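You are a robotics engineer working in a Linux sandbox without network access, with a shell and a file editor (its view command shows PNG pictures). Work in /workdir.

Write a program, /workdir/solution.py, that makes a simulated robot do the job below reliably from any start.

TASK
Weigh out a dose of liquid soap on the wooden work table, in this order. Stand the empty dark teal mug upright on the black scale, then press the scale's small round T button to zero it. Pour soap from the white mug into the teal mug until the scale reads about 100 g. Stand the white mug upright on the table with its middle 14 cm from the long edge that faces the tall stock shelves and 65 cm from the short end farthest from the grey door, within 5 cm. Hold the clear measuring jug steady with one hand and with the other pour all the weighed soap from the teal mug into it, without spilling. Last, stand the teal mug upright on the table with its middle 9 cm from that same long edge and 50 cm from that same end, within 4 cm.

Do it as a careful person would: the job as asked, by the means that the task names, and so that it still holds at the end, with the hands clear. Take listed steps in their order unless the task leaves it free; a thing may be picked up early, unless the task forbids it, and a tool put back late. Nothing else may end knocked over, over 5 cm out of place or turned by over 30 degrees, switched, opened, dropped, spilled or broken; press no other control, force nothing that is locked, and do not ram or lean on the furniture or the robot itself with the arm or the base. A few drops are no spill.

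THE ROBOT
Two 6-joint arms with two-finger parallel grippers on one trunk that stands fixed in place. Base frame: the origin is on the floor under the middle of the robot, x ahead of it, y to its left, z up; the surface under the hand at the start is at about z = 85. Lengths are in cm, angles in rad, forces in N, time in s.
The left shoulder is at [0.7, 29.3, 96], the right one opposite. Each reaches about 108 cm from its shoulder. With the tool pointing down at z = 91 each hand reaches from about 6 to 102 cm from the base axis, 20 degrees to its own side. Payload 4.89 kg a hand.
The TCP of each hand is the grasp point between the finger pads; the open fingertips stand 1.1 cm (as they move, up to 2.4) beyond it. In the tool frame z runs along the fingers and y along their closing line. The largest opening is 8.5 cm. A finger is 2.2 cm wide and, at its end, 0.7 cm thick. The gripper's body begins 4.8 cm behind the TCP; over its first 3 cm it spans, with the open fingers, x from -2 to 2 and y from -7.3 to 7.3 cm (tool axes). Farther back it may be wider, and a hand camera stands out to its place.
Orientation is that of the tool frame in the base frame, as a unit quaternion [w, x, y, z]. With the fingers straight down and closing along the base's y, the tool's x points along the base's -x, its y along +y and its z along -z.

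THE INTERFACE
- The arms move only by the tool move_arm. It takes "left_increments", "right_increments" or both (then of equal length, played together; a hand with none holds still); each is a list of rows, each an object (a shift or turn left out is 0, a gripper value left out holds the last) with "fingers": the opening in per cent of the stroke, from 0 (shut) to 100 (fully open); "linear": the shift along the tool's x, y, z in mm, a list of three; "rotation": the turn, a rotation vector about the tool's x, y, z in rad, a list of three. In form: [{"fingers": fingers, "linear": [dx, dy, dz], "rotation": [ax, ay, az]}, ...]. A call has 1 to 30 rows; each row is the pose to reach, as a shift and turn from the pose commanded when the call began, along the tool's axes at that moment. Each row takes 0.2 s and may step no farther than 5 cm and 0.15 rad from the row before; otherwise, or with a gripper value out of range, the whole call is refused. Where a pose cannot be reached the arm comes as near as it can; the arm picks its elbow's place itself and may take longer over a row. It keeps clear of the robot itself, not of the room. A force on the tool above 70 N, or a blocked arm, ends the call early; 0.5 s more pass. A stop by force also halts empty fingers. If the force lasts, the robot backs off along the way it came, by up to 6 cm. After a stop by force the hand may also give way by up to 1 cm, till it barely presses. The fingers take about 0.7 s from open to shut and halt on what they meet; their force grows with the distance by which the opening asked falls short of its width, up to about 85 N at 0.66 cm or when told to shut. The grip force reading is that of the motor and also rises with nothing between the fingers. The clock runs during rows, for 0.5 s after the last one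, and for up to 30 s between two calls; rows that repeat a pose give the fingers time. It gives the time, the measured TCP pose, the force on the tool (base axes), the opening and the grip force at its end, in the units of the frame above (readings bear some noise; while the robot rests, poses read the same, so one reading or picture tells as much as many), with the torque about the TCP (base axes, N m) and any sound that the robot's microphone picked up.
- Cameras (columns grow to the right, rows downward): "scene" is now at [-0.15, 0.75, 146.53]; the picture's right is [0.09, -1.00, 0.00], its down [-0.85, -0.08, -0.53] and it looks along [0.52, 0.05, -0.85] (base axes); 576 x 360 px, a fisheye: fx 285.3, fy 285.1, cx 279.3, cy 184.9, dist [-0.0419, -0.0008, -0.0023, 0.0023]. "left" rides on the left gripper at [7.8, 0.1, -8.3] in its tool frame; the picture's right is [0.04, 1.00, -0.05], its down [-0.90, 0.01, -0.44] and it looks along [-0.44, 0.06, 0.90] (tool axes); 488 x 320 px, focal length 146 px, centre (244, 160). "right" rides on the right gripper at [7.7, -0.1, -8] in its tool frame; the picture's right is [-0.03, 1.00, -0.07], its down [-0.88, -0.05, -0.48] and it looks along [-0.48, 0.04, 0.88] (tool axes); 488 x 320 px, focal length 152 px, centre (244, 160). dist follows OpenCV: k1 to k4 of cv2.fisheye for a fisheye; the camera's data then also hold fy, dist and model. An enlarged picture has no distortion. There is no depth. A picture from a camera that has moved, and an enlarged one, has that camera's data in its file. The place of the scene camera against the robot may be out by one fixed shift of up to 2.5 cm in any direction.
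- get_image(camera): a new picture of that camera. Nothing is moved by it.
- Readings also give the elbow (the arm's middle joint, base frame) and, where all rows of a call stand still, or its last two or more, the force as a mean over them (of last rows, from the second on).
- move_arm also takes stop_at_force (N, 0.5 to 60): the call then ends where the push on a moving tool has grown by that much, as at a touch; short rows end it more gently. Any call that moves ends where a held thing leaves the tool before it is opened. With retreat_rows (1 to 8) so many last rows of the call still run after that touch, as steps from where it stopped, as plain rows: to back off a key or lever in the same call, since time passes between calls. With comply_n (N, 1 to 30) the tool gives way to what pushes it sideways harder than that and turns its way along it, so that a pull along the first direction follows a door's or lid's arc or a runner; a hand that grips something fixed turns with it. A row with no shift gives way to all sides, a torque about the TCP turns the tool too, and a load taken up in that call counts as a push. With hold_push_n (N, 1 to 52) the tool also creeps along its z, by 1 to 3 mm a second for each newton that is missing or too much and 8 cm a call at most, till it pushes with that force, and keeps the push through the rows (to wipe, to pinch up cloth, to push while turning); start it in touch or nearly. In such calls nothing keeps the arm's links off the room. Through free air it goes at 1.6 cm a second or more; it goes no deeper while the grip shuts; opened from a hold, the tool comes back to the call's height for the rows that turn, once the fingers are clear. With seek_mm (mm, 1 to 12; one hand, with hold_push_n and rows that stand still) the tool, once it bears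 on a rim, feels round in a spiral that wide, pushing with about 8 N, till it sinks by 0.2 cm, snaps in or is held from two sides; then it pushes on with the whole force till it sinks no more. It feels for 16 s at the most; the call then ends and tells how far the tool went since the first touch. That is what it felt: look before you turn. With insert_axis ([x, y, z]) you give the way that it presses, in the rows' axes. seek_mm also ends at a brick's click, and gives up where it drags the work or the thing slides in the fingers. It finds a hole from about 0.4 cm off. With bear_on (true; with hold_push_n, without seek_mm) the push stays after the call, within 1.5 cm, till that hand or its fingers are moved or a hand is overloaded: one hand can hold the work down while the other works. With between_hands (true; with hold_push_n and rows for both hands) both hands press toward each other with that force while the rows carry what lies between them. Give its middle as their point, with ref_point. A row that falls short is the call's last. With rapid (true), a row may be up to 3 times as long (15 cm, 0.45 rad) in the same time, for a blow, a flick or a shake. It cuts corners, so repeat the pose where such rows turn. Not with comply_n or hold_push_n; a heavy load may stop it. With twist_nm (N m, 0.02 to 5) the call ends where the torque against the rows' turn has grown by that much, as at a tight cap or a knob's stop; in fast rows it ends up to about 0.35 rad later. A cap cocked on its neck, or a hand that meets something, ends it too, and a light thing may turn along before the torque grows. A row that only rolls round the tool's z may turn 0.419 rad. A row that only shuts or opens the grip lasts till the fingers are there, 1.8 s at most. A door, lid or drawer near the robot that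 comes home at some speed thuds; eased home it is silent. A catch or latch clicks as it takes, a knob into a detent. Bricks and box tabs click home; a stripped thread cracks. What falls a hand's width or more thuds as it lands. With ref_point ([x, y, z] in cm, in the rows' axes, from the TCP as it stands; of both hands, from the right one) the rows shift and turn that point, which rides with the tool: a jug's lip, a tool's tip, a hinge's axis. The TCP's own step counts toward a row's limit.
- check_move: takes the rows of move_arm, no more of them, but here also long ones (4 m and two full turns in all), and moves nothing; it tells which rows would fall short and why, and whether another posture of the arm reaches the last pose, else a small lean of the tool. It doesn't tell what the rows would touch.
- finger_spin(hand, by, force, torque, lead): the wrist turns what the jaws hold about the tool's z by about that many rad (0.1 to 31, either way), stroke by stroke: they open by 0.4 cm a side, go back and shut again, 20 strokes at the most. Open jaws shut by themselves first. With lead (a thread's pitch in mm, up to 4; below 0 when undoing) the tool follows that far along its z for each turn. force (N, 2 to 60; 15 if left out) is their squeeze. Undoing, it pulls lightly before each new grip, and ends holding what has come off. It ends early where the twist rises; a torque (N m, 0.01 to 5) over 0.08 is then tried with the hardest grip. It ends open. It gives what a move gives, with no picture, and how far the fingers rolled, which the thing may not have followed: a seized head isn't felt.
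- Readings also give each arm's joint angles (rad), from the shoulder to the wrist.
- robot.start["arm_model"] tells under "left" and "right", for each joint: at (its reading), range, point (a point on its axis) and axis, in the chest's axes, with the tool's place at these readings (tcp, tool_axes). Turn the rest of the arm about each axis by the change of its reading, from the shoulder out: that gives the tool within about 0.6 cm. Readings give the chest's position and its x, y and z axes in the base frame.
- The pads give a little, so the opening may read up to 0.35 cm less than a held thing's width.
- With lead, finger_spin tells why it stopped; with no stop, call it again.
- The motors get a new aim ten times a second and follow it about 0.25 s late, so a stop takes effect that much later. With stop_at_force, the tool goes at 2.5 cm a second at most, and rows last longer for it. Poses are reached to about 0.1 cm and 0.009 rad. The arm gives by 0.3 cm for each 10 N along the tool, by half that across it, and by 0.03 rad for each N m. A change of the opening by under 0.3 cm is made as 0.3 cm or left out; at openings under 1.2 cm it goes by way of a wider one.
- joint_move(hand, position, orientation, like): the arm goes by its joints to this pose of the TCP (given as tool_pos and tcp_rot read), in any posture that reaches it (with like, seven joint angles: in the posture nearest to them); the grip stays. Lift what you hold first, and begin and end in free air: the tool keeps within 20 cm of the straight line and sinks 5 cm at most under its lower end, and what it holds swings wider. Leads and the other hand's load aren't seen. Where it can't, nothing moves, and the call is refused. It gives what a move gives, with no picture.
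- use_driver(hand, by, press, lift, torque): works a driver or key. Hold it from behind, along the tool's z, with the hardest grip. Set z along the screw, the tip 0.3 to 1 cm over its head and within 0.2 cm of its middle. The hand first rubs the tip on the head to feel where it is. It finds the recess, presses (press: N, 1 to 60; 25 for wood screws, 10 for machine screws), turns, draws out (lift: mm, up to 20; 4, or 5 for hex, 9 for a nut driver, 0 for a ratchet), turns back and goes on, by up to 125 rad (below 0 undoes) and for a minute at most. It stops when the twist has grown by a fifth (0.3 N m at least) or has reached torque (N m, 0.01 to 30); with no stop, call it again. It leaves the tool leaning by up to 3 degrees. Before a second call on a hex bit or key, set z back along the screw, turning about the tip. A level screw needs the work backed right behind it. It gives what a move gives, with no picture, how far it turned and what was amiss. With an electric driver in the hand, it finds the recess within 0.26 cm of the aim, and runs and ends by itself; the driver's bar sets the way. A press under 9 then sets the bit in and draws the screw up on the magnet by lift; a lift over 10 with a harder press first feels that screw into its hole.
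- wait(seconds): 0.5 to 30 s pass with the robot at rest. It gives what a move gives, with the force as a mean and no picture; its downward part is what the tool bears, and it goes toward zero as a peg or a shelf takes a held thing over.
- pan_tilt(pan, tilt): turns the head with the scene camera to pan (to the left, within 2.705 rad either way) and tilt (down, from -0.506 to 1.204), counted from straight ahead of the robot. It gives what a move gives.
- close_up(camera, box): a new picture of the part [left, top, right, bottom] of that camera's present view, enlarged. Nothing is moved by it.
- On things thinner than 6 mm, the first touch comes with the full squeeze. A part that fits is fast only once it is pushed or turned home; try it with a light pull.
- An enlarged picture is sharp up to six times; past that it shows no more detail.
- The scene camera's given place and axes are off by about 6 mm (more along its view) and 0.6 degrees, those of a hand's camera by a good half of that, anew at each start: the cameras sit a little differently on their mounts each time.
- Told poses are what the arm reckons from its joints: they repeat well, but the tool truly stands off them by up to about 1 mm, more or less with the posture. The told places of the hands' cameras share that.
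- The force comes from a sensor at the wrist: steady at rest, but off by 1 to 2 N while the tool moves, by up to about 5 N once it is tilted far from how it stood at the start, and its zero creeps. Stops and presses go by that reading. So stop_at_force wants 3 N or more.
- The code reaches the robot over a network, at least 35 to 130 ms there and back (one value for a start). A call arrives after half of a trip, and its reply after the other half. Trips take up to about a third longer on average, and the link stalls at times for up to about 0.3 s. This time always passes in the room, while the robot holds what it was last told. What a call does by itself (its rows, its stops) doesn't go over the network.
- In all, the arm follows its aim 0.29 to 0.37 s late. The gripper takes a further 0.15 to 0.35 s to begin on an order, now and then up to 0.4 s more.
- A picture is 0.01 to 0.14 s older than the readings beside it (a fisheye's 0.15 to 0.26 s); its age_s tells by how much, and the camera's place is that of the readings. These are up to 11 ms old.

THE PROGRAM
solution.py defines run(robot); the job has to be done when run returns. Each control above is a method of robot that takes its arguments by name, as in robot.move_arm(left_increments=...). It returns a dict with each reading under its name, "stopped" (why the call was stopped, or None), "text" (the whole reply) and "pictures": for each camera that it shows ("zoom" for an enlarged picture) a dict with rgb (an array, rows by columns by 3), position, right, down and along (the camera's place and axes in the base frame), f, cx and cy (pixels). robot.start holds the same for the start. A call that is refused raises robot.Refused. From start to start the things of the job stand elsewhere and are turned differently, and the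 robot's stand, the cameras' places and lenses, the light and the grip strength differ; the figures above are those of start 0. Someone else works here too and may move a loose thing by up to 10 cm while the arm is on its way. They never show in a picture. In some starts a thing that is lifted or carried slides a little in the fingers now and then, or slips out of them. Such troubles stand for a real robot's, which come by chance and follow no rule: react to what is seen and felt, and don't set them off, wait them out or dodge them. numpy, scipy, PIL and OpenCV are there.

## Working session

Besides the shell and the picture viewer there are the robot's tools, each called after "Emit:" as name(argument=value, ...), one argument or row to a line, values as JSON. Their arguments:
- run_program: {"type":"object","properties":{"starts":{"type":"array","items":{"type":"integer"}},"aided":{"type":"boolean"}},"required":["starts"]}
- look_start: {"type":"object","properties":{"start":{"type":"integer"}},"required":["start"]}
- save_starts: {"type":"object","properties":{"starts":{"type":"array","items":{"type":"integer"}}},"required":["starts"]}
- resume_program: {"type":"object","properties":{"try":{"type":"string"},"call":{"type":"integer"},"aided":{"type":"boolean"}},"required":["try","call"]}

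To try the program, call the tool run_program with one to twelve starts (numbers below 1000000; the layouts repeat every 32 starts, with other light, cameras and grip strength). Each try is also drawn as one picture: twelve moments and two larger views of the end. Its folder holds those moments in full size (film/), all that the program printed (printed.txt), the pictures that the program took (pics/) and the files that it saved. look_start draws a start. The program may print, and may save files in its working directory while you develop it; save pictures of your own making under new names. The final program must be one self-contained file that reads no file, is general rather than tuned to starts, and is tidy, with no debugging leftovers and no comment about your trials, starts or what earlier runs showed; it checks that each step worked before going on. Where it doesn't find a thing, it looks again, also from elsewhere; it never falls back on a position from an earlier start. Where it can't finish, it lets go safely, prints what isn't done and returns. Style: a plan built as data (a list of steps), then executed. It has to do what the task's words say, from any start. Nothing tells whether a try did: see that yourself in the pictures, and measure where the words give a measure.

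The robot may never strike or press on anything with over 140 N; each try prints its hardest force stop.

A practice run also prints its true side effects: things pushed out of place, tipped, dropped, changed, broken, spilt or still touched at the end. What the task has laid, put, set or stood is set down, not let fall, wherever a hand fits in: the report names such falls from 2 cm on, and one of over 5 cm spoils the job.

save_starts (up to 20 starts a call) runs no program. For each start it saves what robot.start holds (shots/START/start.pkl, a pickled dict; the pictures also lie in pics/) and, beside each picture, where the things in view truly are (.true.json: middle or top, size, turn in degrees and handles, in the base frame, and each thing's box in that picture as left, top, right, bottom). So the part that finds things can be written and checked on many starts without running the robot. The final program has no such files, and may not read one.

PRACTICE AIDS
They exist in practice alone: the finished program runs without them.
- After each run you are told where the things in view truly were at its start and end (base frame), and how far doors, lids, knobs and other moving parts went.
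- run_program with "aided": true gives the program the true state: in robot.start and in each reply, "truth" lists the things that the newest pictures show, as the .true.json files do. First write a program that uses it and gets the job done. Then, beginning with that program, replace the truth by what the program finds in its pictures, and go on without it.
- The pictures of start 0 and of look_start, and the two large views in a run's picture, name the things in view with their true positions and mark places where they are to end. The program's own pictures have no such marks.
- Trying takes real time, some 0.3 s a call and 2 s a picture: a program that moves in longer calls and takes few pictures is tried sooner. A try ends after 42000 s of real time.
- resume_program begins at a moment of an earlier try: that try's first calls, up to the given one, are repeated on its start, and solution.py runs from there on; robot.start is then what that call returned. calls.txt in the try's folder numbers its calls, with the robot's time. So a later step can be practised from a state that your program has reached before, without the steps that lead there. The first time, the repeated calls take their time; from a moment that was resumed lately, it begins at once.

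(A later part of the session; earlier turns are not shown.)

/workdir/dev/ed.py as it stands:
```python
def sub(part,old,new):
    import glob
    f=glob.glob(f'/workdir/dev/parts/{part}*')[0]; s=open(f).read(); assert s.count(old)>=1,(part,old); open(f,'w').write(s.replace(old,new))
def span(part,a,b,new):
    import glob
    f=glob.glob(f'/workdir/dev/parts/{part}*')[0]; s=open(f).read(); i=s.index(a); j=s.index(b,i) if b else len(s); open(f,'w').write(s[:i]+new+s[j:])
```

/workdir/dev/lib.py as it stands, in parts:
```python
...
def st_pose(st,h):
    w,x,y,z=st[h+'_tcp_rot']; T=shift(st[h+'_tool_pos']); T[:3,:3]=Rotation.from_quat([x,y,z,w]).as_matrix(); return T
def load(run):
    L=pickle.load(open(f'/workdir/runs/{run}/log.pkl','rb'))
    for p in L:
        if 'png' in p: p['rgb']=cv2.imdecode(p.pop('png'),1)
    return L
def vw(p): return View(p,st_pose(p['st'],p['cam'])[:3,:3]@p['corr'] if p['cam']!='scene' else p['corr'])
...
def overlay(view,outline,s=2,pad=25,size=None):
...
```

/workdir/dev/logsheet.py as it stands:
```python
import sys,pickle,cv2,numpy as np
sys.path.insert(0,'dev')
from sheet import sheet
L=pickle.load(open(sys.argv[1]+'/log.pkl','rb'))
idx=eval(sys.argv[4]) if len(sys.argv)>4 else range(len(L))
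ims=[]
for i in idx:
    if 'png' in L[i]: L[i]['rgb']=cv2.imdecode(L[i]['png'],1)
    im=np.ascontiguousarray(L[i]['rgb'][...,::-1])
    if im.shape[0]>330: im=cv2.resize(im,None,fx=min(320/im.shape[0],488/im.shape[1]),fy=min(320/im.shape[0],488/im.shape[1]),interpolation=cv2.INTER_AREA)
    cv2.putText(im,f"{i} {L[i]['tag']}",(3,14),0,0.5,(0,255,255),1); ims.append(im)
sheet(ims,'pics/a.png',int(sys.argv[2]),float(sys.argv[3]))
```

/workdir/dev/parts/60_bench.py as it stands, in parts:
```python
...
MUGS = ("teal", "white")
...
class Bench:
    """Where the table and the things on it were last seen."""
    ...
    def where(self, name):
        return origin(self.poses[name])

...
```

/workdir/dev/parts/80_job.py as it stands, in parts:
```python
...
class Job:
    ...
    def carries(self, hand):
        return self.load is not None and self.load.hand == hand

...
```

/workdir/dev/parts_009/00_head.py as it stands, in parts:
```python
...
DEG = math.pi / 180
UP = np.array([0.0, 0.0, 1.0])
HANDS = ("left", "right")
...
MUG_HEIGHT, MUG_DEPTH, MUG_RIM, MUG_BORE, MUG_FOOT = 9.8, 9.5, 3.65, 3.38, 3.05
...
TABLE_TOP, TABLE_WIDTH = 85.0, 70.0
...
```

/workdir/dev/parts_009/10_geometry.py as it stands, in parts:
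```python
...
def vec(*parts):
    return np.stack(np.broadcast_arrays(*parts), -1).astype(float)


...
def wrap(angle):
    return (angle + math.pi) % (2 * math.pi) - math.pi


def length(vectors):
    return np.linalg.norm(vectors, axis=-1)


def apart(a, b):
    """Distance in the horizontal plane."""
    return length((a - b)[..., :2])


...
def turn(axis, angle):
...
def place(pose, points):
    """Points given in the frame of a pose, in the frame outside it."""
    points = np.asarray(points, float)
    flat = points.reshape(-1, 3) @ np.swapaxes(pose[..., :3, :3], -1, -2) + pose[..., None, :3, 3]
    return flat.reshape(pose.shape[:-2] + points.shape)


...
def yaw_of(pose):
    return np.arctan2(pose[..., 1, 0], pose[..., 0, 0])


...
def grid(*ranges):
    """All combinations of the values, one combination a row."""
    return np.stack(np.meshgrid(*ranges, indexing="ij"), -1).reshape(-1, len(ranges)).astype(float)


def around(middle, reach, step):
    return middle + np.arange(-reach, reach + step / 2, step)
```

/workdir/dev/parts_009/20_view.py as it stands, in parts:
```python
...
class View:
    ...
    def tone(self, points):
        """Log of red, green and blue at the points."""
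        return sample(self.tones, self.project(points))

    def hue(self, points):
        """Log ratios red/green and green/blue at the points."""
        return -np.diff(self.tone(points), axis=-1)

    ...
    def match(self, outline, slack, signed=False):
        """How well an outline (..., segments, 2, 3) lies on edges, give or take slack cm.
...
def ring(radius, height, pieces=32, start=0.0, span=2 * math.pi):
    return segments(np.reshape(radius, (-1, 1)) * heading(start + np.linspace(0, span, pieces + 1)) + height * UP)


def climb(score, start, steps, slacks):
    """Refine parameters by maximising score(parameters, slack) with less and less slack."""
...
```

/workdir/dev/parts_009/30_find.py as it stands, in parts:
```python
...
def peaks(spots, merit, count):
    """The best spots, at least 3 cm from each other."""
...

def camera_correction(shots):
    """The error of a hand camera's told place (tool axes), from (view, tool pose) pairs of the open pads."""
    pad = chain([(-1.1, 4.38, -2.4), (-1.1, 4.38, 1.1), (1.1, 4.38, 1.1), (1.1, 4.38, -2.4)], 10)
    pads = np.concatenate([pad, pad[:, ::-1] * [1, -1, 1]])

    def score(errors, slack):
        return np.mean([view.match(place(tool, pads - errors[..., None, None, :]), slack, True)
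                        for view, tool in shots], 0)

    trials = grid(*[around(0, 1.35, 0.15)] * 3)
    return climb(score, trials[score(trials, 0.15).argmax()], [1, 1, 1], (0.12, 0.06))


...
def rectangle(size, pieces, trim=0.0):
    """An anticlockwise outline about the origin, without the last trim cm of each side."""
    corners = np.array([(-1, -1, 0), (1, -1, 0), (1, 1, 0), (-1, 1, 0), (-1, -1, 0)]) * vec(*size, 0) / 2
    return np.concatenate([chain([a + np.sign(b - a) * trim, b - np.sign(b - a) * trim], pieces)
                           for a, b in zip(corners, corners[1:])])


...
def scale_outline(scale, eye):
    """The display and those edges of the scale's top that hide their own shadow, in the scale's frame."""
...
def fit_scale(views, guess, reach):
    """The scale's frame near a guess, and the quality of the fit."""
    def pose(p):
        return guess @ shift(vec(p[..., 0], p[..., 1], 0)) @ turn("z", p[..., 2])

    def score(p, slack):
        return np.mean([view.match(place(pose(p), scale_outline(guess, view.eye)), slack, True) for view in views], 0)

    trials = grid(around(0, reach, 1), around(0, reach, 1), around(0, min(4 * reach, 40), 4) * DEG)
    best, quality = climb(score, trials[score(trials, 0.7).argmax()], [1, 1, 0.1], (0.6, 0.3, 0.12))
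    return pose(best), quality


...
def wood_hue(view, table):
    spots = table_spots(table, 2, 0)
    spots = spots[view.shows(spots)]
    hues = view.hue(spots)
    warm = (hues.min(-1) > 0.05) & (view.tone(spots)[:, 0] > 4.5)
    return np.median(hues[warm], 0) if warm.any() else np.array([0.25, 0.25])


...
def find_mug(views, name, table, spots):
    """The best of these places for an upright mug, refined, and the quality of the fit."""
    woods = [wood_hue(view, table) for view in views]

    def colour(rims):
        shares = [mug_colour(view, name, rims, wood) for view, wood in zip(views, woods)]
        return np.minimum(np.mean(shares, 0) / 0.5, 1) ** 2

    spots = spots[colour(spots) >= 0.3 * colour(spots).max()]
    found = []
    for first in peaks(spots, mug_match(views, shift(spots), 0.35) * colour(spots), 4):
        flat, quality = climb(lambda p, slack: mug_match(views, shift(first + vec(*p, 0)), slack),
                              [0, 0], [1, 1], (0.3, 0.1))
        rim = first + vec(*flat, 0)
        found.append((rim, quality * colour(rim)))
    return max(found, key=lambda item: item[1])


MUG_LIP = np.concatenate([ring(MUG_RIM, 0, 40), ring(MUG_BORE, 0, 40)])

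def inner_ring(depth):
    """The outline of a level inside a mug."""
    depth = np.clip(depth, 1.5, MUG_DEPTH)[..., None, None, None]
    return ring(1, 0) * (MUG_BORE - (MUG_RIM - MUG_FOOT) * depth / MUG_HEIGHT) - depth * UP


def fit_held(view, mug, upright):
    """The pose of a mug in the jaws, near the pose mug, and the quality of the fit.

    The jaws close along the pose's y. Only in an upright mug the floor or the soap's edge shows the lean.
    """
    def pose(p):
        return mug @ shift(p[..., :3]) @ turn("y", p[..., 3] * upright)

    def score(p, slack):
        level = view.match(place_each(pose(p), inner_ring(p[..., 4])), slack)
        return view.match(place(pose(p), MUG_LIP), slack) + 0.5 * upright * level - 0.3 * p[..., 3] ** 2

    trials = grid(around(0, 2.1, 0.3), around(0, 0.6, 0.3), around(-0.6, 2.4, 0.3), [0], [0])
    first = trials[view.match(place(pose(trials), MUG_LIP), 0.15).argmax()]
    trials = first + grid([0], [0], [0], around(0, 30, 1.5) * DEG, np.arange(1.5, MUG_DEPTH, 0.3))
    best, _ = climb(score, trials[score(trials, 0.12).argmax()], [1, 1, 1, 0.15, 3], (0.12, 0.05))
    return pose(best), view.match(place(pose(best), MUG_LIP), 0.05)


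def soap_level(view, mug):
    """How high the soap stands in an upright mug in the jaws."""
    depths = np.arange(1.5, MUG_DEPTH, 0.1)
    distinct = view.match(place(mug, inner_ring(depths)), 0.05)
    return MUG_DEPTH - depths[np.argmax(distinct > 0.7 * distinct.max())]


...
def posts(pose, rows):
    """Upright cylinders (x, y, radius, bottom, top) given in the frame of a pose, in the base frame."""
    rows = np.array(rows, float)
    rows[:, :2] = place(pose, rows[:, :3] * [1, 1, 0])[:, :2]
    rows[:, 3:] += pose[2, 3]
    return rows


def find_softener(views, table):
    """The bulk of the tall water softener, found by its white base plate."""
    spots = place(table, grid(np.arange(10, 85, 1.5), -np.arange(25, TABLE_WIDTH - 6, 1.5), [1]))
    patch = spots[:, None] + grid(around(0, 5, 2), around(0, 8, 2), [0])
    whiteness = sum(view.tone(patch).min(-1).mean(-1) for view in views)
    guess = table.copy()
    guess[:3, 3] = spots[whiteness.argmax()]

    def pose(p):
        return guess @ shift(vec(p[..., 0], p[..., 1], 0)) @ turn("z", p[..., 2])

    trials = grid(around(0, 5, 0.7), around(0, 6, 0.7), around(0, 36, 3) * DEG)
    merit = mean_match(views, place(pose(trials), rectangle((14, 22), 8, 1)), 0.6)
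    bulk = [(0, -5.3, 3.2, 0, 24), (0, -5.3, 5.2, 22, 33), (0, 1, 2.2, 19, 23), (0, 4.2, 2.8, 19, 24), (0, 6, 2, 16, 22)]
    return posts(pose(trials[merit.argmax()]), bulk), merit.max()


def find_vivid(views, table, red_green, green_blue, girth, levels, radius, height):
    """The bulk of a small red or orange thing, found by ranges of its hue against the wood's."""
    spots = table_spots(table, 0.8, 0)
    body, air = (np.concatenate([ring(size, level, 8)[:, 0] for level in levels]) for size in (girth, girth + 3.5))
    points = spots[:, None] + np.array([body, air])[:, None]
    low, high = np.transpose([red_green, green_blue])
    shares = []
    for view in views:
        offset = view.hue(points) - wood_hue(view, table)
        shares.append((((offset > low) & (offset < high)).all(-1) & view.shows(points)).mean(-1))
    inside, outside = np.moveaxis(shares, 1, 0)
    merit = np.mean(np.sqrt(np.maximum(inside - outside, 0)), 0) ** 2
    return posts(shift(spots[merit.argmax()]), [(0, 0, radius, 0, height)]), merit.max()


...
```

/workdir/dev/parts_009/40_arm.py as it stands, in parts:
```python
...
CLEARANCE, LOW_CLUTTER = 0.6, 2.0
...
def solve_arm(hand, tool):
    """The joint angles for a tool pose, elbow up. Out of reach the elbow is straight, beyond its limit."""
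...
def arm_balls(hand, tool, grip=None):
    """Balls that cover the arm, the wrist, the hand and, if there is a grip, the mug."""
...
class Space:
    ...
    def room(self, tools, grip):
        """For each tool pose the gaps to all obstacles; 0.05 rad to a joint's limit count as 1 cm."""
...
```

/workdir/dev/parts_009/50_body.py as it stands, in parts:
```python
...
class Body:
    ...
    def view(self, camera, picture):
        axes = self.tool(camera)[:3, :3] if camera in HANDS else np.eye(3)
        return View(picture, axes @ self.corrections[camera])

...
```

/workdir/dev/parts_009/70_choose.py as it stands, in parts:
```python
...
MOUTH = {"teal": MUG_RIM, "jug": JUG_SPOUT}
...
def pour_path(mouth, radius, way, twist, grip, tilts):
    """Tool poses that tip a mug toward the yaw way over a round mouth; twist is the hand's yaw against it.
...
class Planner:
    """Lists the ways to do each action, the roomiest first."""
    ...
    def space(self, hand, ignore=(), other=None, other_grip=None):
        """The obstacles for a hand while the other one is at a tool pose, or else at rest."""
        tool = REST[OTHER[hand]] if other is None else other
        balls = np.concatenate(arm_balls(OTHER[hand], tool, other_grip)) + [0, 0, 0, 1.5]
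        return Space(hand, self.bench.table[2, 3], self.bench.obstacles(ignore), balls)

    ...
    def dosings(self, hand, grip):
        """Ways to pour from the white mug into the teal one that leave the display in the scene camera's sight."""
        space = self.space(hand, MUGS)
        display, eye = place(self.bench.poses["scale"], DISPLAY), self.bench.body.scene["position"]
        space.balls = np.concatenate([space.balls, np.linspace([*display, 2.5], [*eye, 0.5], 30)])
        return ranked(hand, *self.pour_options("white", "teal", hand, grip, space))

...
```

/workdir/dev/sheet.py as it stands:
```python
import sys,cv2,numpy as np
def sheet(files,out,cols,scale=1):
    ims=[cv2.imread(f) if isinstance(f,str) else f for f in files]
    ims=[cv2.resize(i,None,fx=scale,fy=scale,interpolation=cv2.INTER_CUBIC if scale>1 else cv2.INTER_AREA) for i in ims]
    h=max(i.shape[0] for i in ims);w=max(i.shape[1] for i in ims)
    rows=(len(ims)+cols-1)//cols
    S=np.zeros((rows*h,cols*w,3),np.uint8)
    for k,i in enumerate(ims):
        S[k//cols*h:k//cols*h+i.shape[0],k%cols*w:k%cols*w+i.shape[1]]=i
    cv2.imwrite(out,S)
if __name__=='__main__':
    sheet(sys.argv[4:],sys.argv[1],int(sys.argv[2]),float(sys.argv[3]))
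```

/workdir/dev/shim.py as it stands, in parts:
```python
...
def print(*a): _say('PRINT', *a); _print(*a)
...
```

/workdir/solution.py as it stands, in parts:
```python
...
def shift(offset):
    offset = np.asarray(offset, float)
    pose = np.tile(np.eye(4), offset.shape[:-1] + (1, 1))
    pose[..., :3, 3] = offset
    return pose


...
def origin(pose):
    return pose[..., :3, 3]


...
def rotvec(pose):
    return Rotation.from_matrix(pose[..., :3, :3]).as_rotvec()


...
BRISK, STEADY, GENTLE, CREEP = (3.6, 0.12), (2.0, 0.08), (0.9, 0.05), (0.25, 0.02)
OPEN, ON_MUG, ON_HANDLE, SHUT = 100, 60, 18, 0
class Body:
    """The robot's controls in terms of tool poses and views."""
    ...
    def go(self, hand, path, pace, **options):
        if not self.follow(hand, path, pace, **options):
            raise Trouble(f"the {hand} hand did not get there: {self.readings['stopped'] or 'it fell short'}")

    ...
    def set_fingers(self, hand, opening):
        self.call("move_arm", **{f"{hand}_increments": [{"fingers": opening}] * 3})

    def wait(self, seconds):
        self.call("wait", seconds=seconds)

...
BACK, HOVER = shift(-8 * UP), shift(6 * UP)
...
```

View /workdir/pics/a.png

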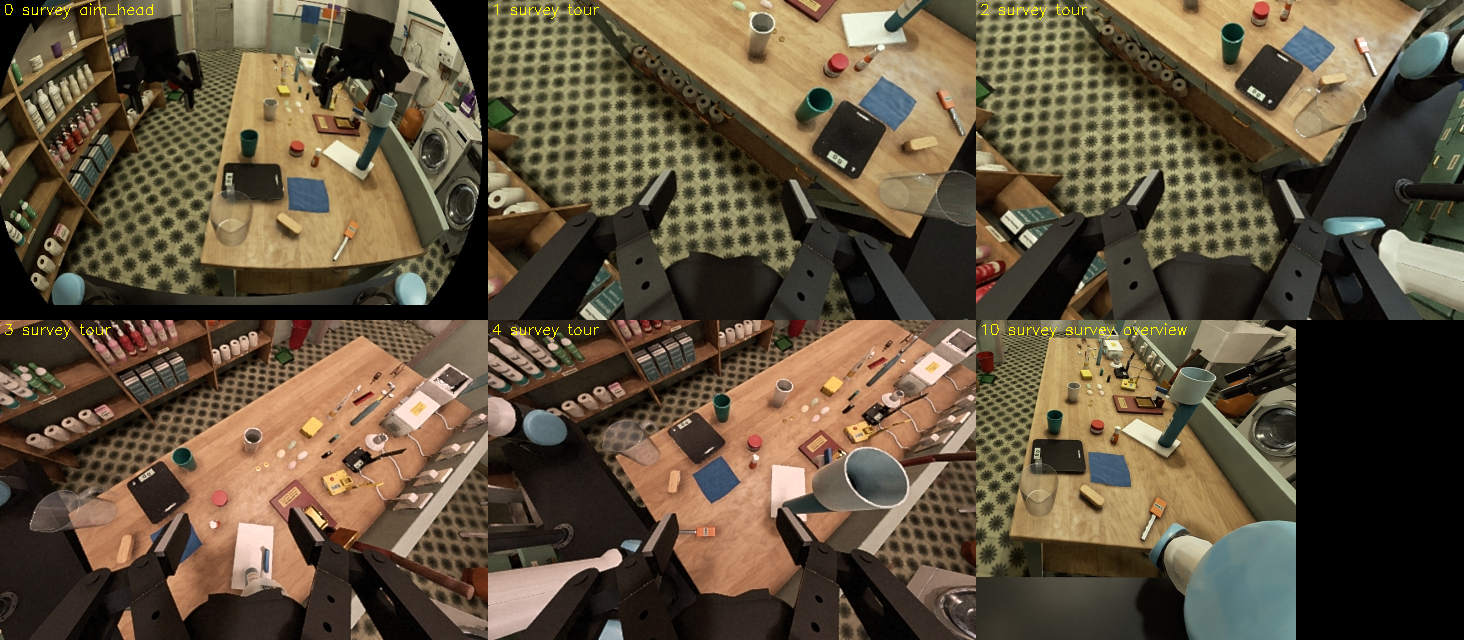

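```bash
cd /workdir && python - <<'E'
exec(open('/workdir/dev/lib.py').read())
A={}
for d in sorted(glob.glob('runs/00[89]*')+glob.glob('runs/010*')):
    L=pickle.load(open(d+'/log.pkl','rb')); T={}
    for p in L:
        for t in p['st'].get('truth',[]): T.setdefault(t['name'],t)
    tb=L[-1]['table']
    for n,t in T.items():
        if 'centre' in t: A.setdefault(n,[]).append([*place(np.linalg.inv(tb),t['centre']),wrap(t.get('yaw',0)*DEG-yaw_of(tb)-math.pi)/DEG,*t.get('size',[0,0,0])])
for n,v in A.items():
    v=np.array(v); m=np.median(v,0)
    if -10<m[0]<105 and -80<m[1]<5 and m[2]>0: print(f"{n:26s}",len(v),v.min(0)[:4].round().astype(int),v.max(0)[:4].round().astype(int),m[4:].round(1))
E
```

```text
tooth mug                  24 [  48  -23    4 -148] [ 60  -3   5 123] [7.4 7.  9.8]
measuring jug              24 [   9  -18    6 -175] [ 13  -7   7 177] [17.3 12.  14.5]
bath thermometer           24 [  6 -49   0 -21] [ 14 -38   1  51] [ 3.4 17.   1.2]
water softener tap         24 [  47  -59   23 -179] [ 55 -47  24 179] [0. 0. 0.]
water softener             24 [ 47 -63  16 -46] [ 55 -51  17  33] [14.  22.  33.5]
guest shampoo flip top     24 [  42  -39    7 -179] [ 44 -36   9 179] [0. 0. 0.]
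table scale tare button    24 [  26   -6    1 -179] [ 29  -3   2 179] [0. 0. 0.]
table scale                24 [ 31 -14   0  -6] [ 34 -12   1   4] [17.  22.   1.8]
face cream lid             24 [ 49 -32   3  -1] [ 50 -31   5   1] [5.7 5.7 1.4]
face cream jar             24 [ 49 -32   1  -1] [ 50 -31   3   1] [6.  5.7 4.5]
guest shampoo bottle       24 [ 42 -39   3  -5] [ 44 -36   4   3] [3.2 3.2 7.3]
worn soap end              23 [ 84 -32   0  14] [ 85 -31   1  16] [4.9 3.2 1.2]
nail brush                 24 [  6 -33   1 -53] [ 14 -24   2  49] [9.6 3.6 3.3]
soap press                 17 [ 72 -57   2  -1] [ 73 -56   3   1] [16.  24.3  6.2]
soap press lever           4 [  73  -69   16 -179] [ 73 -69  16 179] [0. 0. 0.]
battery tester test button 2 [  87  -48    3 -179] [  87  -48    3 -179] [0. 0. 0.]
```

```bash
cd /workdir && python - <<'E'
exec(open('/workdir/dev/lib.py').read())
L=load('010_start13')
p=L[95]; st=p['st']; print(p['tag'],st['left_joint angles'],solve_arm('left',st_pose(st,'left')))
b=Bench(None); b.table=p['table']; b.poses=p['poses']; b.bystanders=p['by']; pl=Planner(b)
sp=pl.space('left',['teal','jug'],st_pose(st,'right'))
tilts=np.arange(95,123,4.5)*DEG
path=pour_path(b.where('jug'),MOUTH['jug'],-105*DEG,50*DEG,p['grip'],tilts)
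print(np.c_[tilts/DEG,solve_arm('left',path),sp.room(path,p['grip'])[:,[0,-9,-8,-7]]])
T=st_pose({'left_tool_pos':[44.38,8.67,107.68],'left_tcp_rot':[0.564,-0.512,0.64,-0.1]},'left'); print(solve_arm('left',T),sp.room(T[None],p['grip'])[:,[0,-9,-8,-7]])
A=np.concatenate(arm_balls('left',T)); B=np.concatenate(arm_balls('right',st_pose(st,'right')))
G=cdist(A[:,:3],B[:,:3])-A[:,3:]-B[:,3]; 
for k in np.argsort(G.ravel())[:4]: i,j=np.unravel_index(k,G.shape); print(i,j,A[i],B[j],G[i,j].round(2))
print([len(x) for x in arm_balls('left',T)])
E
python dev/logsheet.py runs/010_start13 3 1.0 "[82,90,95]"
```

```text
empty_into_jug check_grip [0.799, 0.049, 0.0, 2.161, 2.752, 2.475, 2.03] [0.8  0.05 2.16 2.75 2.47 2.03]
[[ 95.     0.8    0.05   2.16   2.75   2.48   2.03   8.57  14.1    2.82   3.25]
 [ 99.5    0.83   0.08   2.15   2.75   2.55   2.01   7.97  14.1    2.41   2.85]
 [104.     0.85   0.12   2.14   2.74   2.62   1.99   7.43  14.23   2.09   2.14]
 [108.5    0.87   0.15   2.12   2.74   2.68   1.97   6.95  14.49   1.88   1.65]
 [113.     0.89   0.18   2.11   2.73   2.75   1.95   6.53  14.73   1.78   1.45]
 [117.5    0.91   0.21   2.1    2.74   2.82   1.92   6.16  14.12   1.58   1.55]
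 [122.     0.92   0.24   2.09   2.73   2.88   1.88   5.87  14.1    0.72   1.33]]
[0.89 0.18 2.12 2.75 2.75 1.94] [[ 6.49 14.6   1.82  1.62]]
15 4 [ 22.94  -3.02 116.62   5.  ] [ 24.86 -14.75 125.97   7.  ] 3.12
15 3 [ 22.94  -3.02 116.62   5.  ] [ 20.29 -17.46 120.68   5.5 ] 4.74
26 20 [ 47.18   6.89 110.61   1.3 ] [ 56.55   8.08 110.27   2.  ] 6.15
16 4 [ 27.07  -0.77 114.9    4.3 ] [ 24.86 -14.75 125.97   7.  ] 6.66
[12, 3, 16]
```

View /workdir/pics/a.png

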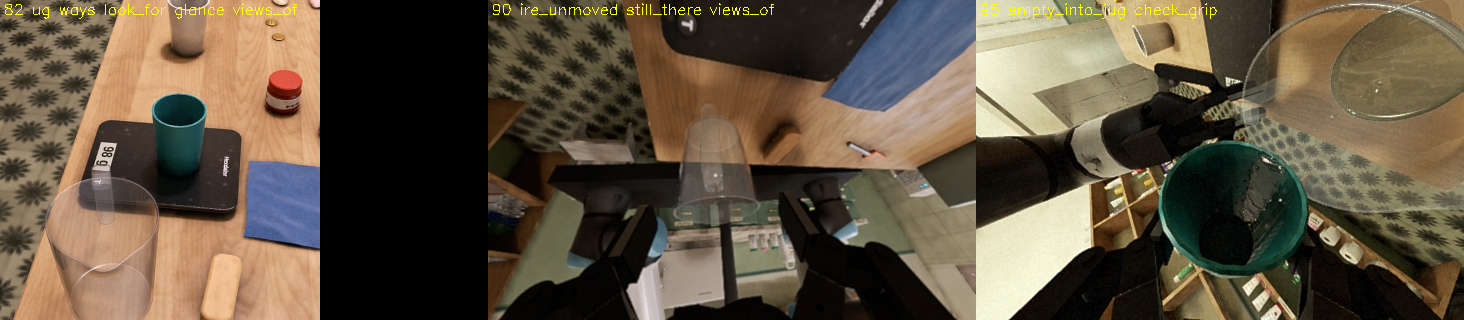

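```bash
cd /workdir && python - <<'E'
exec(open('/workdir/dev/lib.py').read())
p=load('010_start13')[95]
src=''.join(open(f).read() for f in sorted(glob.glob('dev/parts/*.py')))
src+=f'''
def run(robot):
    robot.start["pictures"].setdefault("scene", None)
    r=robot.wait(seconds=0.5); robot.start.update({{k:v for k,v in r.items() if k!="pictures"}})
    b=Body(robot); grip=np.array({p['grip'].tolist()}); jug=np.array({origin(p['poses']['jug']).tolist()})
    def chk():
        path=pour_path(jug,MOUTH['jug'],-105*DEG,50*DEG,grip,np.arange(98,131,4)*DEG)
        inc=[{{"linear":(10*origin(s)).tolist(),"rotation":rotvec(s).tolist()}} for s in np.linalg.inv(b.aims['left'])@path]
        r=robot.check_move(left_increments=inc); print([k for k in r if k!='truth'],r['text'][:900])
    chk()
    b.set_fingers('right',OPEN); b.go('right',[b.aims['right']@BACK, shift([0,-18,10])@b.aims['right']@BACK],STEADY)
    chk()
'''
open('solution.py','w').write(src)
E
```

```text
(no output)
```

Emit:
resume_program(
  try="010_start13",
  call=195,
)

```text
start 13: the program ran to its end; ended at 352 s after 5 calls; force stops 0; side effects: tooth mug tipped; tooth mug is still touched; picture: runs/011_start13/film.png
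truly, at the start (base frame, cm): tooth mug middle [92.1, 0.8, 90.9], turned -126.0 degrees; table scale pan top [66.6, -0.7, 87.8], turned 174.0 degrees; table scale tare button middle [62.3, 10.3, 87.9], slid to -0.0 (shut 0.0, open 0.2); tooth mug middle [97.2, -18.8, 90.9], turned -12.0 degrees; work table top [129.1, -5.4, 86.0], turned 174.0 degrees; measuring jug middle [46.1, 7.3, 93.2], turned 7.0 degrees; water softener tap middle [78.6, -36.1, 109.5], turned to 0.0 degrees (shut 0.0, open 90.0); guest shampoo flip top middle [75.2, -24.5, 93.7], turned to -0.0 degrees (shut 0.0, open 150.0); blue cleaning cloth middle [60.1, -18.0, 86.1], its own corners [[68.7, -11.5, 86.1], [54.1, -9.6, 86.1], [51.8, -24.1, 86.1], [66.4, -26.1, 86.1]], 100% lying open; nail brush middle [44.1, -6.1, 87.7], turned 168.0 degrees; bath thermometer middle [39.4, -31.1, 86.6], turned 156.0 degrees; guest shampoo bottle middle [75.2, -24.6, 89.6], turned 176.0 degrees; water softener middle [78.9, -40.3, 102.7], turned -176.0 degrees; face cream lid middle [82.5, -18.1, 90.5], turned 174.0 degrees; table scale middle [66.8, 1.1, 86.9], turned 174.0 degrees
truly, at the end (base frame, cm): tooth mug middle [45.8, 11.7, 107.1], turned 146.0 degrees; table scale pan top [66.6, -0.7, 87.8], turned 174.0 degrees; tooth mug middle [99.3, -2.7, 90.9], turned 37.0 degrees; measuring jug middle [46.2, 7.1, 93.2], turned 4.0 degrees; nail brush middle [44.1, -6.1, 87.7], turned 168.0 degrees; blue cleaning cloth middle [60.1, -18.0, 86.1], its own corners [[68.7, -11.5, 86.1], [54.1, -9.6, 86.1], [51.8, -24.1, 86.1], [66.4, -26.1, 86.1]], 100% lying open; table scale middle [66.8, 1.1, 86.9], turned 174.0 degrees; water softener tap middle [78.6, -36.1, 109.5], turned to 0.0 degrees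 (shut 0.0, open 90.0); guest shampoo bottle middle [75.2, -24.6, 89.6], turned 176.0 degrees; face cream lid middle [82.5, -18.1, 90.5], turned 174.0 degrees; face cream jar middle [82.5, -18.1, 88.4], turned 174.0 degrees; bath thermometer middle [39.4, -31.1, 86.6], turned 156.0 degrees; water softener middle [78.9, -40.3, 102.7], turned -176.0 degrees
truly, parts that move: table scale tare button slides from 0 (shut) to 2 (open) mm: -0 at the start, -0 to 1 on the way, -0 at the end; water softener tap turns from 0 (shut) to 90 (open) degrees: 0 at the start, 0 to 0 on the way, 0 at the end; guest shampoo flip top turns from 0 (shut) to 150 (open) degrees: -0 at the start, -0 to -0 on the way, -0 at the end
['stopped', 'text', 'left hand would fall short', 'pictures'] left hand would fall short: row 6, 7, 8, 9 (row 6: the arm would meet the other arm; short by 0.6 cm and 0.105 rad; no clear posture reaches the last pose from here; it does with the tool turned by [-0.105, 0.035, -0.506] rad about the base axes)
['stopped', 'text', 'left hand would fall short', 'pictures'] left hand would fall short: row 7, 8, 9 (row 7: the arm would meet the robot's body; short by 1.0 cm and 0.087 rad; no clear posture reaches the last pose from here; it does with the tool turned by [-0.14, 0.227, 0.035] rad about the base axes)
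```

```bash
cd /workdir && python - <<'E'
exec(open('/workdir/dev/lib.py').read())
import types
L=load('010_start36')
p=L[42]; st=p['st']; print(p['tag'])
b=Bench(types.SimpleNamespace(scene=L[0])); b.table=p['table']; b.poses=p['poses']; b.bystanders=p['by']; pl=Planner(b)
grip=L[43]['grip']; ch=pl.dosings('right',grip); print([(round(c.cost,2),(c.detail/DEG).round().tolist()) for c in ch])
sp=pl.space('right',['white']); T=st_pose(st,'right'); print(solve_arm('right',T),len(sp.posts))
for c in ch[:3]:
    paths=carries('right',T,c.start,grip); room=sp.room(paths,grip); need=np.minimum(CLEARANCE,room[:,[0,-1]].min(1)-0.2)
    v=(room.min(1)-need); k=np.argsort(-v.min(1))[:3]; sw=grid([0,-10,10],[0,-10,10],[0,4,8,14,20],[0,-.35,.35])
    print(solve_arm('right',c.start),[(sw[i].tolist(),int(v[i].argmin()),int(room[i,:,v[i].argmin()].argmin()),v[i].min().round(1)) for i in k])
L=load('010_start15'); ims=[]
for i,p in enumerate(L):
    if p['tag']=='empty_into_jug check_grip' and L[i+1]['tag']!=p['tag']:
        v=vw(p); mug=st_pose(p['st'],p['cam'])@np.linalg.inv(L[i+1]['grip'])
        d=np.arange(1.5,MUG_DEPTH,0.25); print(i,v.match(place(mug,inner_ring(d)),0.05)); ims.append(overlay(v,place(mug,MUG_LIP[::4]),3,8))
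p=load('010_start13')[82]; v=vw(p); s,q=fit_scale([v],p['poses']['scale'],11); s2,q2=fit_scale([v],p['poses']['scale'],1); print(q,q2)
ims.append(overlay(v,place(s,scale_outline(s,v.eye)),1.5,15))
sheet(ims,'pics/a.png',3,0.8)
E
```

```text
ake require_firm_grip check_grip
[(np.float64(0.07), [75.0, 0.0]), (np.float64(0.07), [90.0, 0.0]), (np.float64(0.12), [60.0, 0.0]), (np.float64(0.17), [75.0, 25.0]), (np.float64(0.19), [60.0, 25.0]), (np.float64(0.19), [105.0, 0.0]), (np.float64(0.29), [90.0, 25.0]), (np.float64(0.33), [45.0, 25.0]), (np.float64(0.41), [45.0, 50.0]), (np.float64(0.41), [75.0, -25.0]), (np.float64(0.47), [-165.0, -50.0]), (np.float64(0.48), [90.0, -25.0]), (np.float64(0.53), [45.0, 0.0]), (np.float64(0.56), [120.0, 0.0]), (np.float64(0.59), [105.0, 25.0]), (np.float64(0.59), [120.0, 50.0]), (np.float64(0.61), [135.0, 25.0]), (np.float64(0.71), [150.0, 0.0]), (np.float64(0.84), [135.0, -25.0]), (np.float64(0.9), [120.0, -25.0]), (np.float64(0.91), [135.0, -50.0]), (np.float64(0.92), [150.0, -50.0]), (np.float64(0.94), [30.0, -25.0]), (np.float64(0.94), [30.0, 50.0]), (np.float64(0.96), [30.0, 25.0]), (np.float64(1.02), [165.0, -25.0]), (np.float64(1.04), [45.0, -50.0]), (np.float64(1.05), [165.0, -50.0]), (np.float64(1.08), [-180.0, -50.0])]
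[ 0.29  1.15  0.48  1.78  2.52 -1.75] 18
[-0.04  0.02  2.12  2.45  0.66  1.95] [([-10.0, -10.0, 0.0, 0.35], 2, 20, np.float64(-2.3)), ([-10.0, -10.0, 4.0, 0.35], 5, 10, np.float64(-3.1)), ([0.0, 0.0, 4.0, 0.0], 23, 4, np.float64(-3.6))]
[-0.05  0.13  1.9   1.96  0.62  1.49] [([-10.0, -10.0, 0.0, 0.35], 5, 14, np.float64(-2.0)), ([-10.0, -10.0, 4.0, 0.35], 5, 11, np.float64(-3.0)), ([0.0, 0.0, 4.0, 0.0], 23, 4, np.float64(-3.6))]
[ 0.04 -0.04  2.27  2.88  0.81  2.4 ] [([-10.0, -10.0, 0.0, 0.35], 2, 19, np.float64(-2.5)), ([-10.0, -10.0, 4.0, 0.35], 5, 10, np.float64(-2.9)), ([0.0, 0.0, 4.0, 0.0], 23, 4, np.float64(-3.6))]
91 [0.22 0.25 0.22 0.22 0.23 0.24 0.21 0.18 0.18 0.17 0.19 0.2  0.14 0.09 0.07 0.12 0.14 0.12 0.08 0.04 0.03 0.01 0.01 0.01 0.   0.01 0.02 0.03 0.02 0.02 0.07 0.17]
110 [0.22 0.21 0.21 0.22 0.24 0.22 0.19 0.18 0.17 0.17 0.16 0.12 0.1  0.1  0.07 0.04 0.03 0.05 0.06 0.08 0.09 0.09 0.09 0.1  0.11 0.14 0.16 0.16 0.17 0.24 0.33 0.35]
0.4205792006534933 0.6068715347271969
```

View /workdir/pics/a.png

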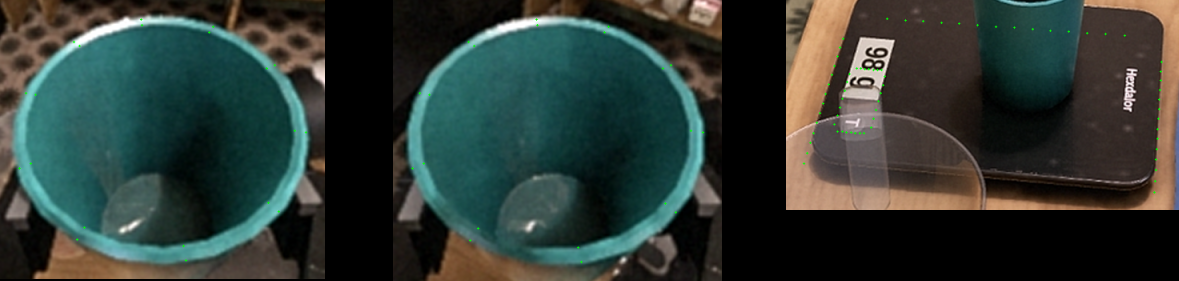

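```bash
cd /workdir && cat dev/t_plan.py; python - <<'E'
import sys; sys.path.insert(0,'dev')
from ed import *
if 'def find_press' not in open('dev/parts/30_find.py').read():
    sub('30','''    best, quality = climb(score, trials[score(trials, 0.7).argmax()], [1, 1, 0.1], (0.6, 0.3, 0.12))
    return pose(best), quality
''','''    fits = [climb(score, first, [1, 1, 0.1], (0.6, 0.3, 0.12)) for first in peaks(trials, score(trials, 0.7), 2)]
    best, quality = finest(fits + [climb(score, [0, 0, 0], [1, 1, 0.1], (0.3, 0.12))])
    return pose(best), quality
''')
    sub('30','''def camera_correction(''','''def finest(fits):
    """The best of some (result, quality) pairs."""
    return max(fits, key=lambda fit: fit[1])


def camera_correction(''')
    sub('30','return max(found, key=lambda item: item[1])','return finest(found)')
    span('30','def inner_ring(','def fit_held(','''def inner_ring(depth, eye):
    """The outline of a level inside a mug; pieces that the wall hides from eye have no length."""
    depth = np.clip(depth, 1.5, MUG_DEPTH)[..., None, None, None]
    outline = ring(1, 0) * (MUG_BORE - (MUG_RIM - MUG_FOOT) * depth / MUG_HEIGHT) - depth * UP
    starts = outline[..., :1, :]
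    at_rim = starts + (eye - starts) * depth / (depth + eye[2])
    return np.where(length(at_rim)[..., None] < MUG_BORE - 0.3, outline, starts)


''')
    sub('30','''    def pose(p):
        return mug @ shift(p[..., :3]) @ turn("y", p[..., 3] * upright)
''','''    eye = place(np.linalg.inv(mug), view.eye)

    def pose(p):
        return mug @ shift(p[..., :3]) @ turn("y", p[..., 3] * upright)
''')
    sub('30','inner_ring(p[..., 4])','inner_ring(p[..., 4], eye)')
    sub('30','inner_ring(depths))','inner_ring(depths, place(np.linalg.inv(mug), view.eye)))')
    span('30','def find_softener(','def find_vivid(','''def find_softener(view, table):
    """The bulk of the tall water softener, found by its white base plate and the rim of its funnel."""
    spots = place(table, grid(np.arange(10, 85, 1.5), -np.arange(25, TABLE_WIDTH - 4, 1.5), [1]))
    whiteness = view.tone(spots[:, None] + grid(around(0, 6, 2), around(0, 6, 2), [0])).min(-1).mean(-1)
    guess = shift(spots[whiteness.argmax()]) @ turn("z", yaw_of(table))

    def pose(p):
        return guess @ shift(vec(p[..., 0], p[..., 1], 0)) @ turn("z", p[..., 2])

    def score(p, slack):
        return (view.match(place(pose(p), rectangle((14, 22), 8, 1)), slack)
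                + 0.5 * view.match(place(pose(p), ring(4.8, 32.5, 16) + [0, -5.3, 0]), 0.8))

    trials = grid(around(0, 7, 1), around(0, 7, 1), np.arange(-180, 180, 5) * DEG)
    best, quality = finest([climb(score, first, [1, 1, 0.1], (0.6, 0.3)) for first in peaks(trials, score(trials, 0.7), 3)])
    bulk = [(0, -5.3, 3.2, 0, 24), (0, -5.3, 5.2, 22, 33), (0, 1, 2.2, 19, 23), (0, 4.2, 2.8, 19, 24), (0, 6, 2, 16, 22)]
    return posts(pose(best), bulk), quality


def find_press(view, table):
    """The bulk of the soap press with its raised lever, found by its dark red base."""
    spots = place(table, grid(np.arange(10, 95, 1.5), -np.arange(25, TABLE_WIDTH - 4, 1.5), [1.5]))
    patch = spots[:, None] + grid(around(0, 7, 2), around(0, 11, 2), [0]) @ table[:3, :3].T
    red_green, green_blue = np.moveaxis(view.hue(patch) - wood_hue(view, table), -1, 0)
    merit = ((red_green > 0.15) & (green_blue < -0.1)).mean(-1)
    bulk = [(0, 4.5, 10, 0, 5), (0, -4.5, 10, 0, 5), (0, -12.5, 5, 0, 28)]
    return posts(shift(spots[merit.argmax()]) @ turn("z", yaw_of(table)), bulk), merit.max()


''')
E
cat > dev/t_by.py <<'E'
exec(open('/workdir/dev/lib.py').read())
import re
for d in sorted(glob.glob('runs/009*')+glob.glob('runs/010*')):
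    L=load(d[5:]); T={}
    for p in L[:30]+L:
        for t in p['st'].get('truth',[]): T.setdefault(t['name'],t)
    tb=L[-1]['table']; ov=vw(L[10]); corr={h:[p for p in L if p['cam']==h][-1]['corr'] for h in HANDS}
    for i in (2,4): L[i]['corr']=corr[L[i]['cam']]
    t0=time.time(); s,q=find_softener(ov,tb); t=T['water softener']; tp=shift(t['centre'])@turn('z',t['yaw']*DEG+math.pi)
    pr,q2=find_press(ov,tb); out=[]
    for vs in ([ov],[ov,vw(L[2]),vw(L[4])]):
        j,q3=find_vivid(vs,tb,(0.45,2.5),(-0.5,-0.08),2.2,[4.6],3.2,5.8); b,q4=find_vivid(vs,tb,(0.22,2.5),(-0.05,1.5),0.9,[1.5,3,4.5,5.5],2.4,9.5)
        out+=[apart(j[0,:3],T['face cream jar']['centre']),q3,apart(b[0,:3],T['guest shampoo bottle']['centre']),q4]
    print(d[5:],np.array([apart(s[0,:3],place(tp,[0,-5.3,0])),apart(s[-1,:3],place(tp,[0,6,0])),q]),place(np.linalg.inv(tb),pr[:2,:3].mean(0))[:2].round(),round(q2,2),np.array(out),round(time.time()-t0,1))
E
python dev/t_by.py
```

```text
import sys; sys.path.insert(0,'dev')
import lib
from lib import *
S=pickle.load(open('dev/survey.pkl','rb'))
class Fake:
    class Refused(Exception): pass
    def __init__(s,n):
        s.start=pickle.load(open(f'shots/{n}/start.pkl','rb')); s.T={h:st_pose(s.start,h) for h in HANDS}; s.w={h:8.5 for h in HANDS}; s.t=0; s.n=0
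    def reply(s):
        r={'stopped':None,'time_s':s.t}; s.n+=1
        for h in HANDS: r.update({h+'_tool_pos':origin(s.T[h]),h+'_tcp_rot':np.roll(Rotation.from_matrix(s.T[h][:3,:3]).as_quat(),1),h+'_gripper_width':s.w[h]})
        return r
    def wait(s,seconds): s.t+=seconds; return s.reply()
    def move_arm(s,**k):
        for h in HANDS:
            B=s.T[h]
            for r in k.get(h+'_increments',[]):
                D=shift(np.array(r.get('linear',[0,0,0]))/10); D[:3,:3]=Rotation.from_rotvec(r.get('rotation',[0,0,0])).as_matrix(); d=np.linalg.inv(s.T[h])@B@D
                assert length(origin(d))<5 and length(rotvec(d))<.15; s.T[h]=B@D; s.t+=.2
                if 'fingers' in r: s.w[h]={100:8.5,60:6.9,18:2.2,0:0}[r['fingers']]
        s.t+=.5; r=s.reply()
        if k.get('stop_at_force') in(4,7): r['stopped']='touch'
        return r
def play(n,jiggle=None,verbose=True):
    L=load(f'007_start{n}'); job=Job(Fake(n)); b=job.bench; out=[]
    b.glance=lambda *a:True; b.inspect_mug=lambda *a:None; job.body.look=lambda c:None
    lib.fit_held=lambda v,m,u:(m,1); lib.refine_scale=lambda v,g:(g,1); lib.soap_level=lambda *a:0
    st={'g':0}
    def weight():
        if job.load and job.load.name=='white': st['g']=max(st['g'],int((getattr(job,'tilt',0)/DEG-48)*5))
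        return st['g']
    b.weight=weight
    for h in HANDS: job.rest(h)
    b.table=S[n]['table']; b.bystanders=S[n]['posts']; b.poses={'scale':S[n]['scale'],'jug':S[n]['jug'],**{m:shift(np.array(t['centre'])+4.9*UP) for m,t in zip(MUGS,truth(L,'tooth mug'))}}
    if jiggle: jiggle(b)
    old=job.begin
    def begin(ch,act):
        c=old(ch,act); z=c.start[:3,2]; d=c.detail
        extra=f" tw{(d[0] if isinstance(d,tuple) else d)[1]/DEG:.0f}" if act=='pour' else ''
        out.append(f"{act.split()[0]}:{c.hand[0]} y{math.atan2(z[1],z[0])/DEG:.0f} p{-math.asin(z[2])/DEG:.0f}{extra} c{c.cost:.1f}"+(f"#{[x is c for x in ch].index(True)}" if c is not ch[0] else '')); return c
    job.begin=begin; t=time.time(); ok=all(carry_out(job,s) for s in PLAN[1:])
    if verbose or not ok: print(n,ok,' | '.join(out),'cpu',round(time.time()-t),'sim',round(job.body.robot.t),'calls',job.body.robot.n,flush=True)
    return ok
if __name__=='__main__':
    for n in map(int,sys.argv[1:]): play(n)
009_start0 [0.68 0.41 0.66] [ 73. -56.] 0.44 [0.96 0.5  2.15 0.75 1.01 0.57 0.66 0.48] 0.7
009_start10 [0.35 0.25 0.67] [ 71. -56.] 0.54 [1.34 1.   1.69 0.81 0.54 0.78 0.89 0.43] 0.6
009_start2 [0.87 0.86 0.68] [ 72. -56.] 0.4 [1.37 1.   2.88 0.75 0.58 0.91 1.3  0.36] 0.6
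009_start3 [0.95 0.87 0.61] [ 70. -55.] 0.53 [2.07 1.   2.91 0.72 0.97 0.72 1.23 0.35] 0.6
009_start4 [0.46 0.5  0.58] [ 72. -56.] 0.46 [1.79 1.   2.97 0.78 0.35 1.   0.72 0.4 ] 0.6
009_start5 [0.65 0.49 0.69] [ 72. -56.] 0.59 [1.54 1.   0.96 0.81 0.23 0.83 0.26 0.48] 0.7
009_start6 [1.18 0.93 0.61] [ 71. -51.] 0.41 [1.68 1.   2.7  0.78 0.37 0.91 1.11 0.44] 0.6
009_start7 [0.72 0.54 0.65] [ 71. -55.] 0.41 [1.04 0.88 2.21 0.78 1.04 0.78 0.63 0.36] 0.7
009_start8 [0.46 0.3  0.62] [ 70. -56.] 0.47 [0.3  1.   2.14 0.75 0.3  0.6  0.64 0.42] 0.7
009_start9 [0.03 0.18 0.63] [ 71. -50.] 0.4 [0.16 1.   3.27 0.72 0.16 0.54 1.   0.47] 0.6
010_start10 [0.39 0.36 0.66] [ 72. -56.] 0.53 [1.27 1.   2.39 0.84 0.47 0.78 0.87 0.45] 0.7
010_start11 [0.75 0.58 0.68] [ 62. -54.] 0.22 [6.44 0.13 2.31 0.75 2.37 0.19 0.91 0.41] 0.7
010_start12 [0.82 0.81 0.7 ] [ 68. -55.] 0.48 [1.46 1.   2.41 0.72 0.41 0.6  1.   0.4 ] 0.7
010_start13 [0.98 0.76 0.62] [ 70. -52.] 0.23 [9.91 0.13 3.22 0.81 0.36 0.35 1.42 0.43] 0.7
010_start14 [1.06 0.85 0.6 ] [ 72. -56.] 0.56 [0.36 1.   2.56 0.78 1.05 0.67 0.16 0.44] 0.6
010_start15 [0.14 0.06 0.65] [ 71. -56.] 0.55 [0.28 1.   2.26 0.81 0.28 0.65 0.8  0.48] 0.7
010_start32 [0.19 0.22 0.68] [ 71. -56.] 0.51 [0.65 1.   1.99 0.75 0.65 0.64 1.2  0.46] 0.7
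010_start33 [1.31 0.87 0.57] [ 66. -50.] 0.1 [ 7.07  0.13  9.92  0.81 24.69  0.06 11.02  0.62] 0.7
010_start34 [0.4  0.31 0.68] [ 73. -57.] 0.42 [1.36 1.   2.87 0.75 1.12 0.74 0.45 0.39] 0.7
010_start35 [0.43 0.42 0.63] [ 71. -56.] 0.57 [2.5  0.63 2.07 0.81 0.9  0.4  1.48 0.39] 0.7
010_start36 [0.23 0.3  0.57] [ 73. -52.] 0.41 [1.77 1.   1.39 0.75 0.34 0.87 0.65 0.42] 0.7
010_start8 [0.43 0.24 0.62] [ 70. -56.] 0.47 [0.28 1.   2.15 0.75 0.28 0.65 0.63 0.41] 0.7
```

```bash
cd /workdir && cat > dev/t_hue.py <<'E'
exec(open('/workdir/dev/lib.py').read())
ims=[]; A=[]
for d in sorted(glob.glob('runs/009*')+glob.glob('runs/010*')):
    L=load(d[5:]); T={}
    for p in L[:30]+L:
        for t in p['st'].get('truth',[]): T.setdefault(t['name'],t)
    tb=L[-1]['table']; ov=vw(L[10]); w=wood_hue(ov,tb); m=lambda pts:np.median(ov.hue(pts),0)-w
    mugs=[origin(L[13]['poses'][n]) for n in MUGS]
    A.append(np.r_[w,m(ring(1.5,.7,8)[:,0]+T['face cream lid']['centre']),m(ring(.6,-1,8)[:,0]+T['guest shampoo bottle']['centre']),m(place(tb,grid([65.5,66.5],around(-56,9,2),[1.5]))),m(ring(2,-4,8)[:,0]+mugs[0]),m(ring(2,-4,8)[:,0]+mugs[1])])
    if d[5:] in('010_start11','010_start13','010_start33','010_start35','009_start0','009_start9'): print(d[5:],A[-1]); ims.append(cv2.resize(np.ascontiguousarray(L[10]['rgb'][40:260,60:420,::-1]),None,fx=1.2,fy=1.2))
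A=np.array(A); print(A.min(0),np.median(A,0),A.max(0),sep='\n')
sheet(ims,'pics/a.png',3,1)
E
python dev/t_hue.py
```

```text
009_start0 [ 0.18  0.26  0.64 -0.09  0.45  0.38  0.24 -0.15 -0.72 -0.19 -0.03 -0.08]
009_start9 [ 0.22  0.23  0.56 -0.15  0.4   0.2   0.22 -0.14 -0.61 -0.12 -0.04 -0.1 ]
010_start11 [ 0.14  0.33  0.54 -0.03  0.38  0.28  0.25 -0.1  -0.54 -0.21 -0.01 -0.06]
010_start13 [ 0.24  0.26  0.58 -0.07  0.26  0.13  0.26 -0.11 -0.64 -0.17 -0.01 -0.07]
010_start33 [ 0.21  0.35  0.62 -0.    0.32  0.21  0.28 -0.09 -0.66 -0.24 -0.03 -0.11]
010_start35 [ 0.22  0.34  0.7  -0.08  0.35  0.22  0.28 -0.16 -0.72 -0.23 -0.05 -0.1 ]
[ 0.11  0.18  0.54 -0.35  0.07 -0.05  0.21 -0.22 -0.87 -0.24 -0.06 -0.12]
[ 0.2   0.28  0.61 -0.16  0.39  0.21  0.25 -0.16 -0.66 -0.12 -0.03 -0.08]
[ 0.27  0.4   0.7  -0.    0.57  0.46  0.3  -0.09 -0.54  0.01 -0.01 -0.05]
```

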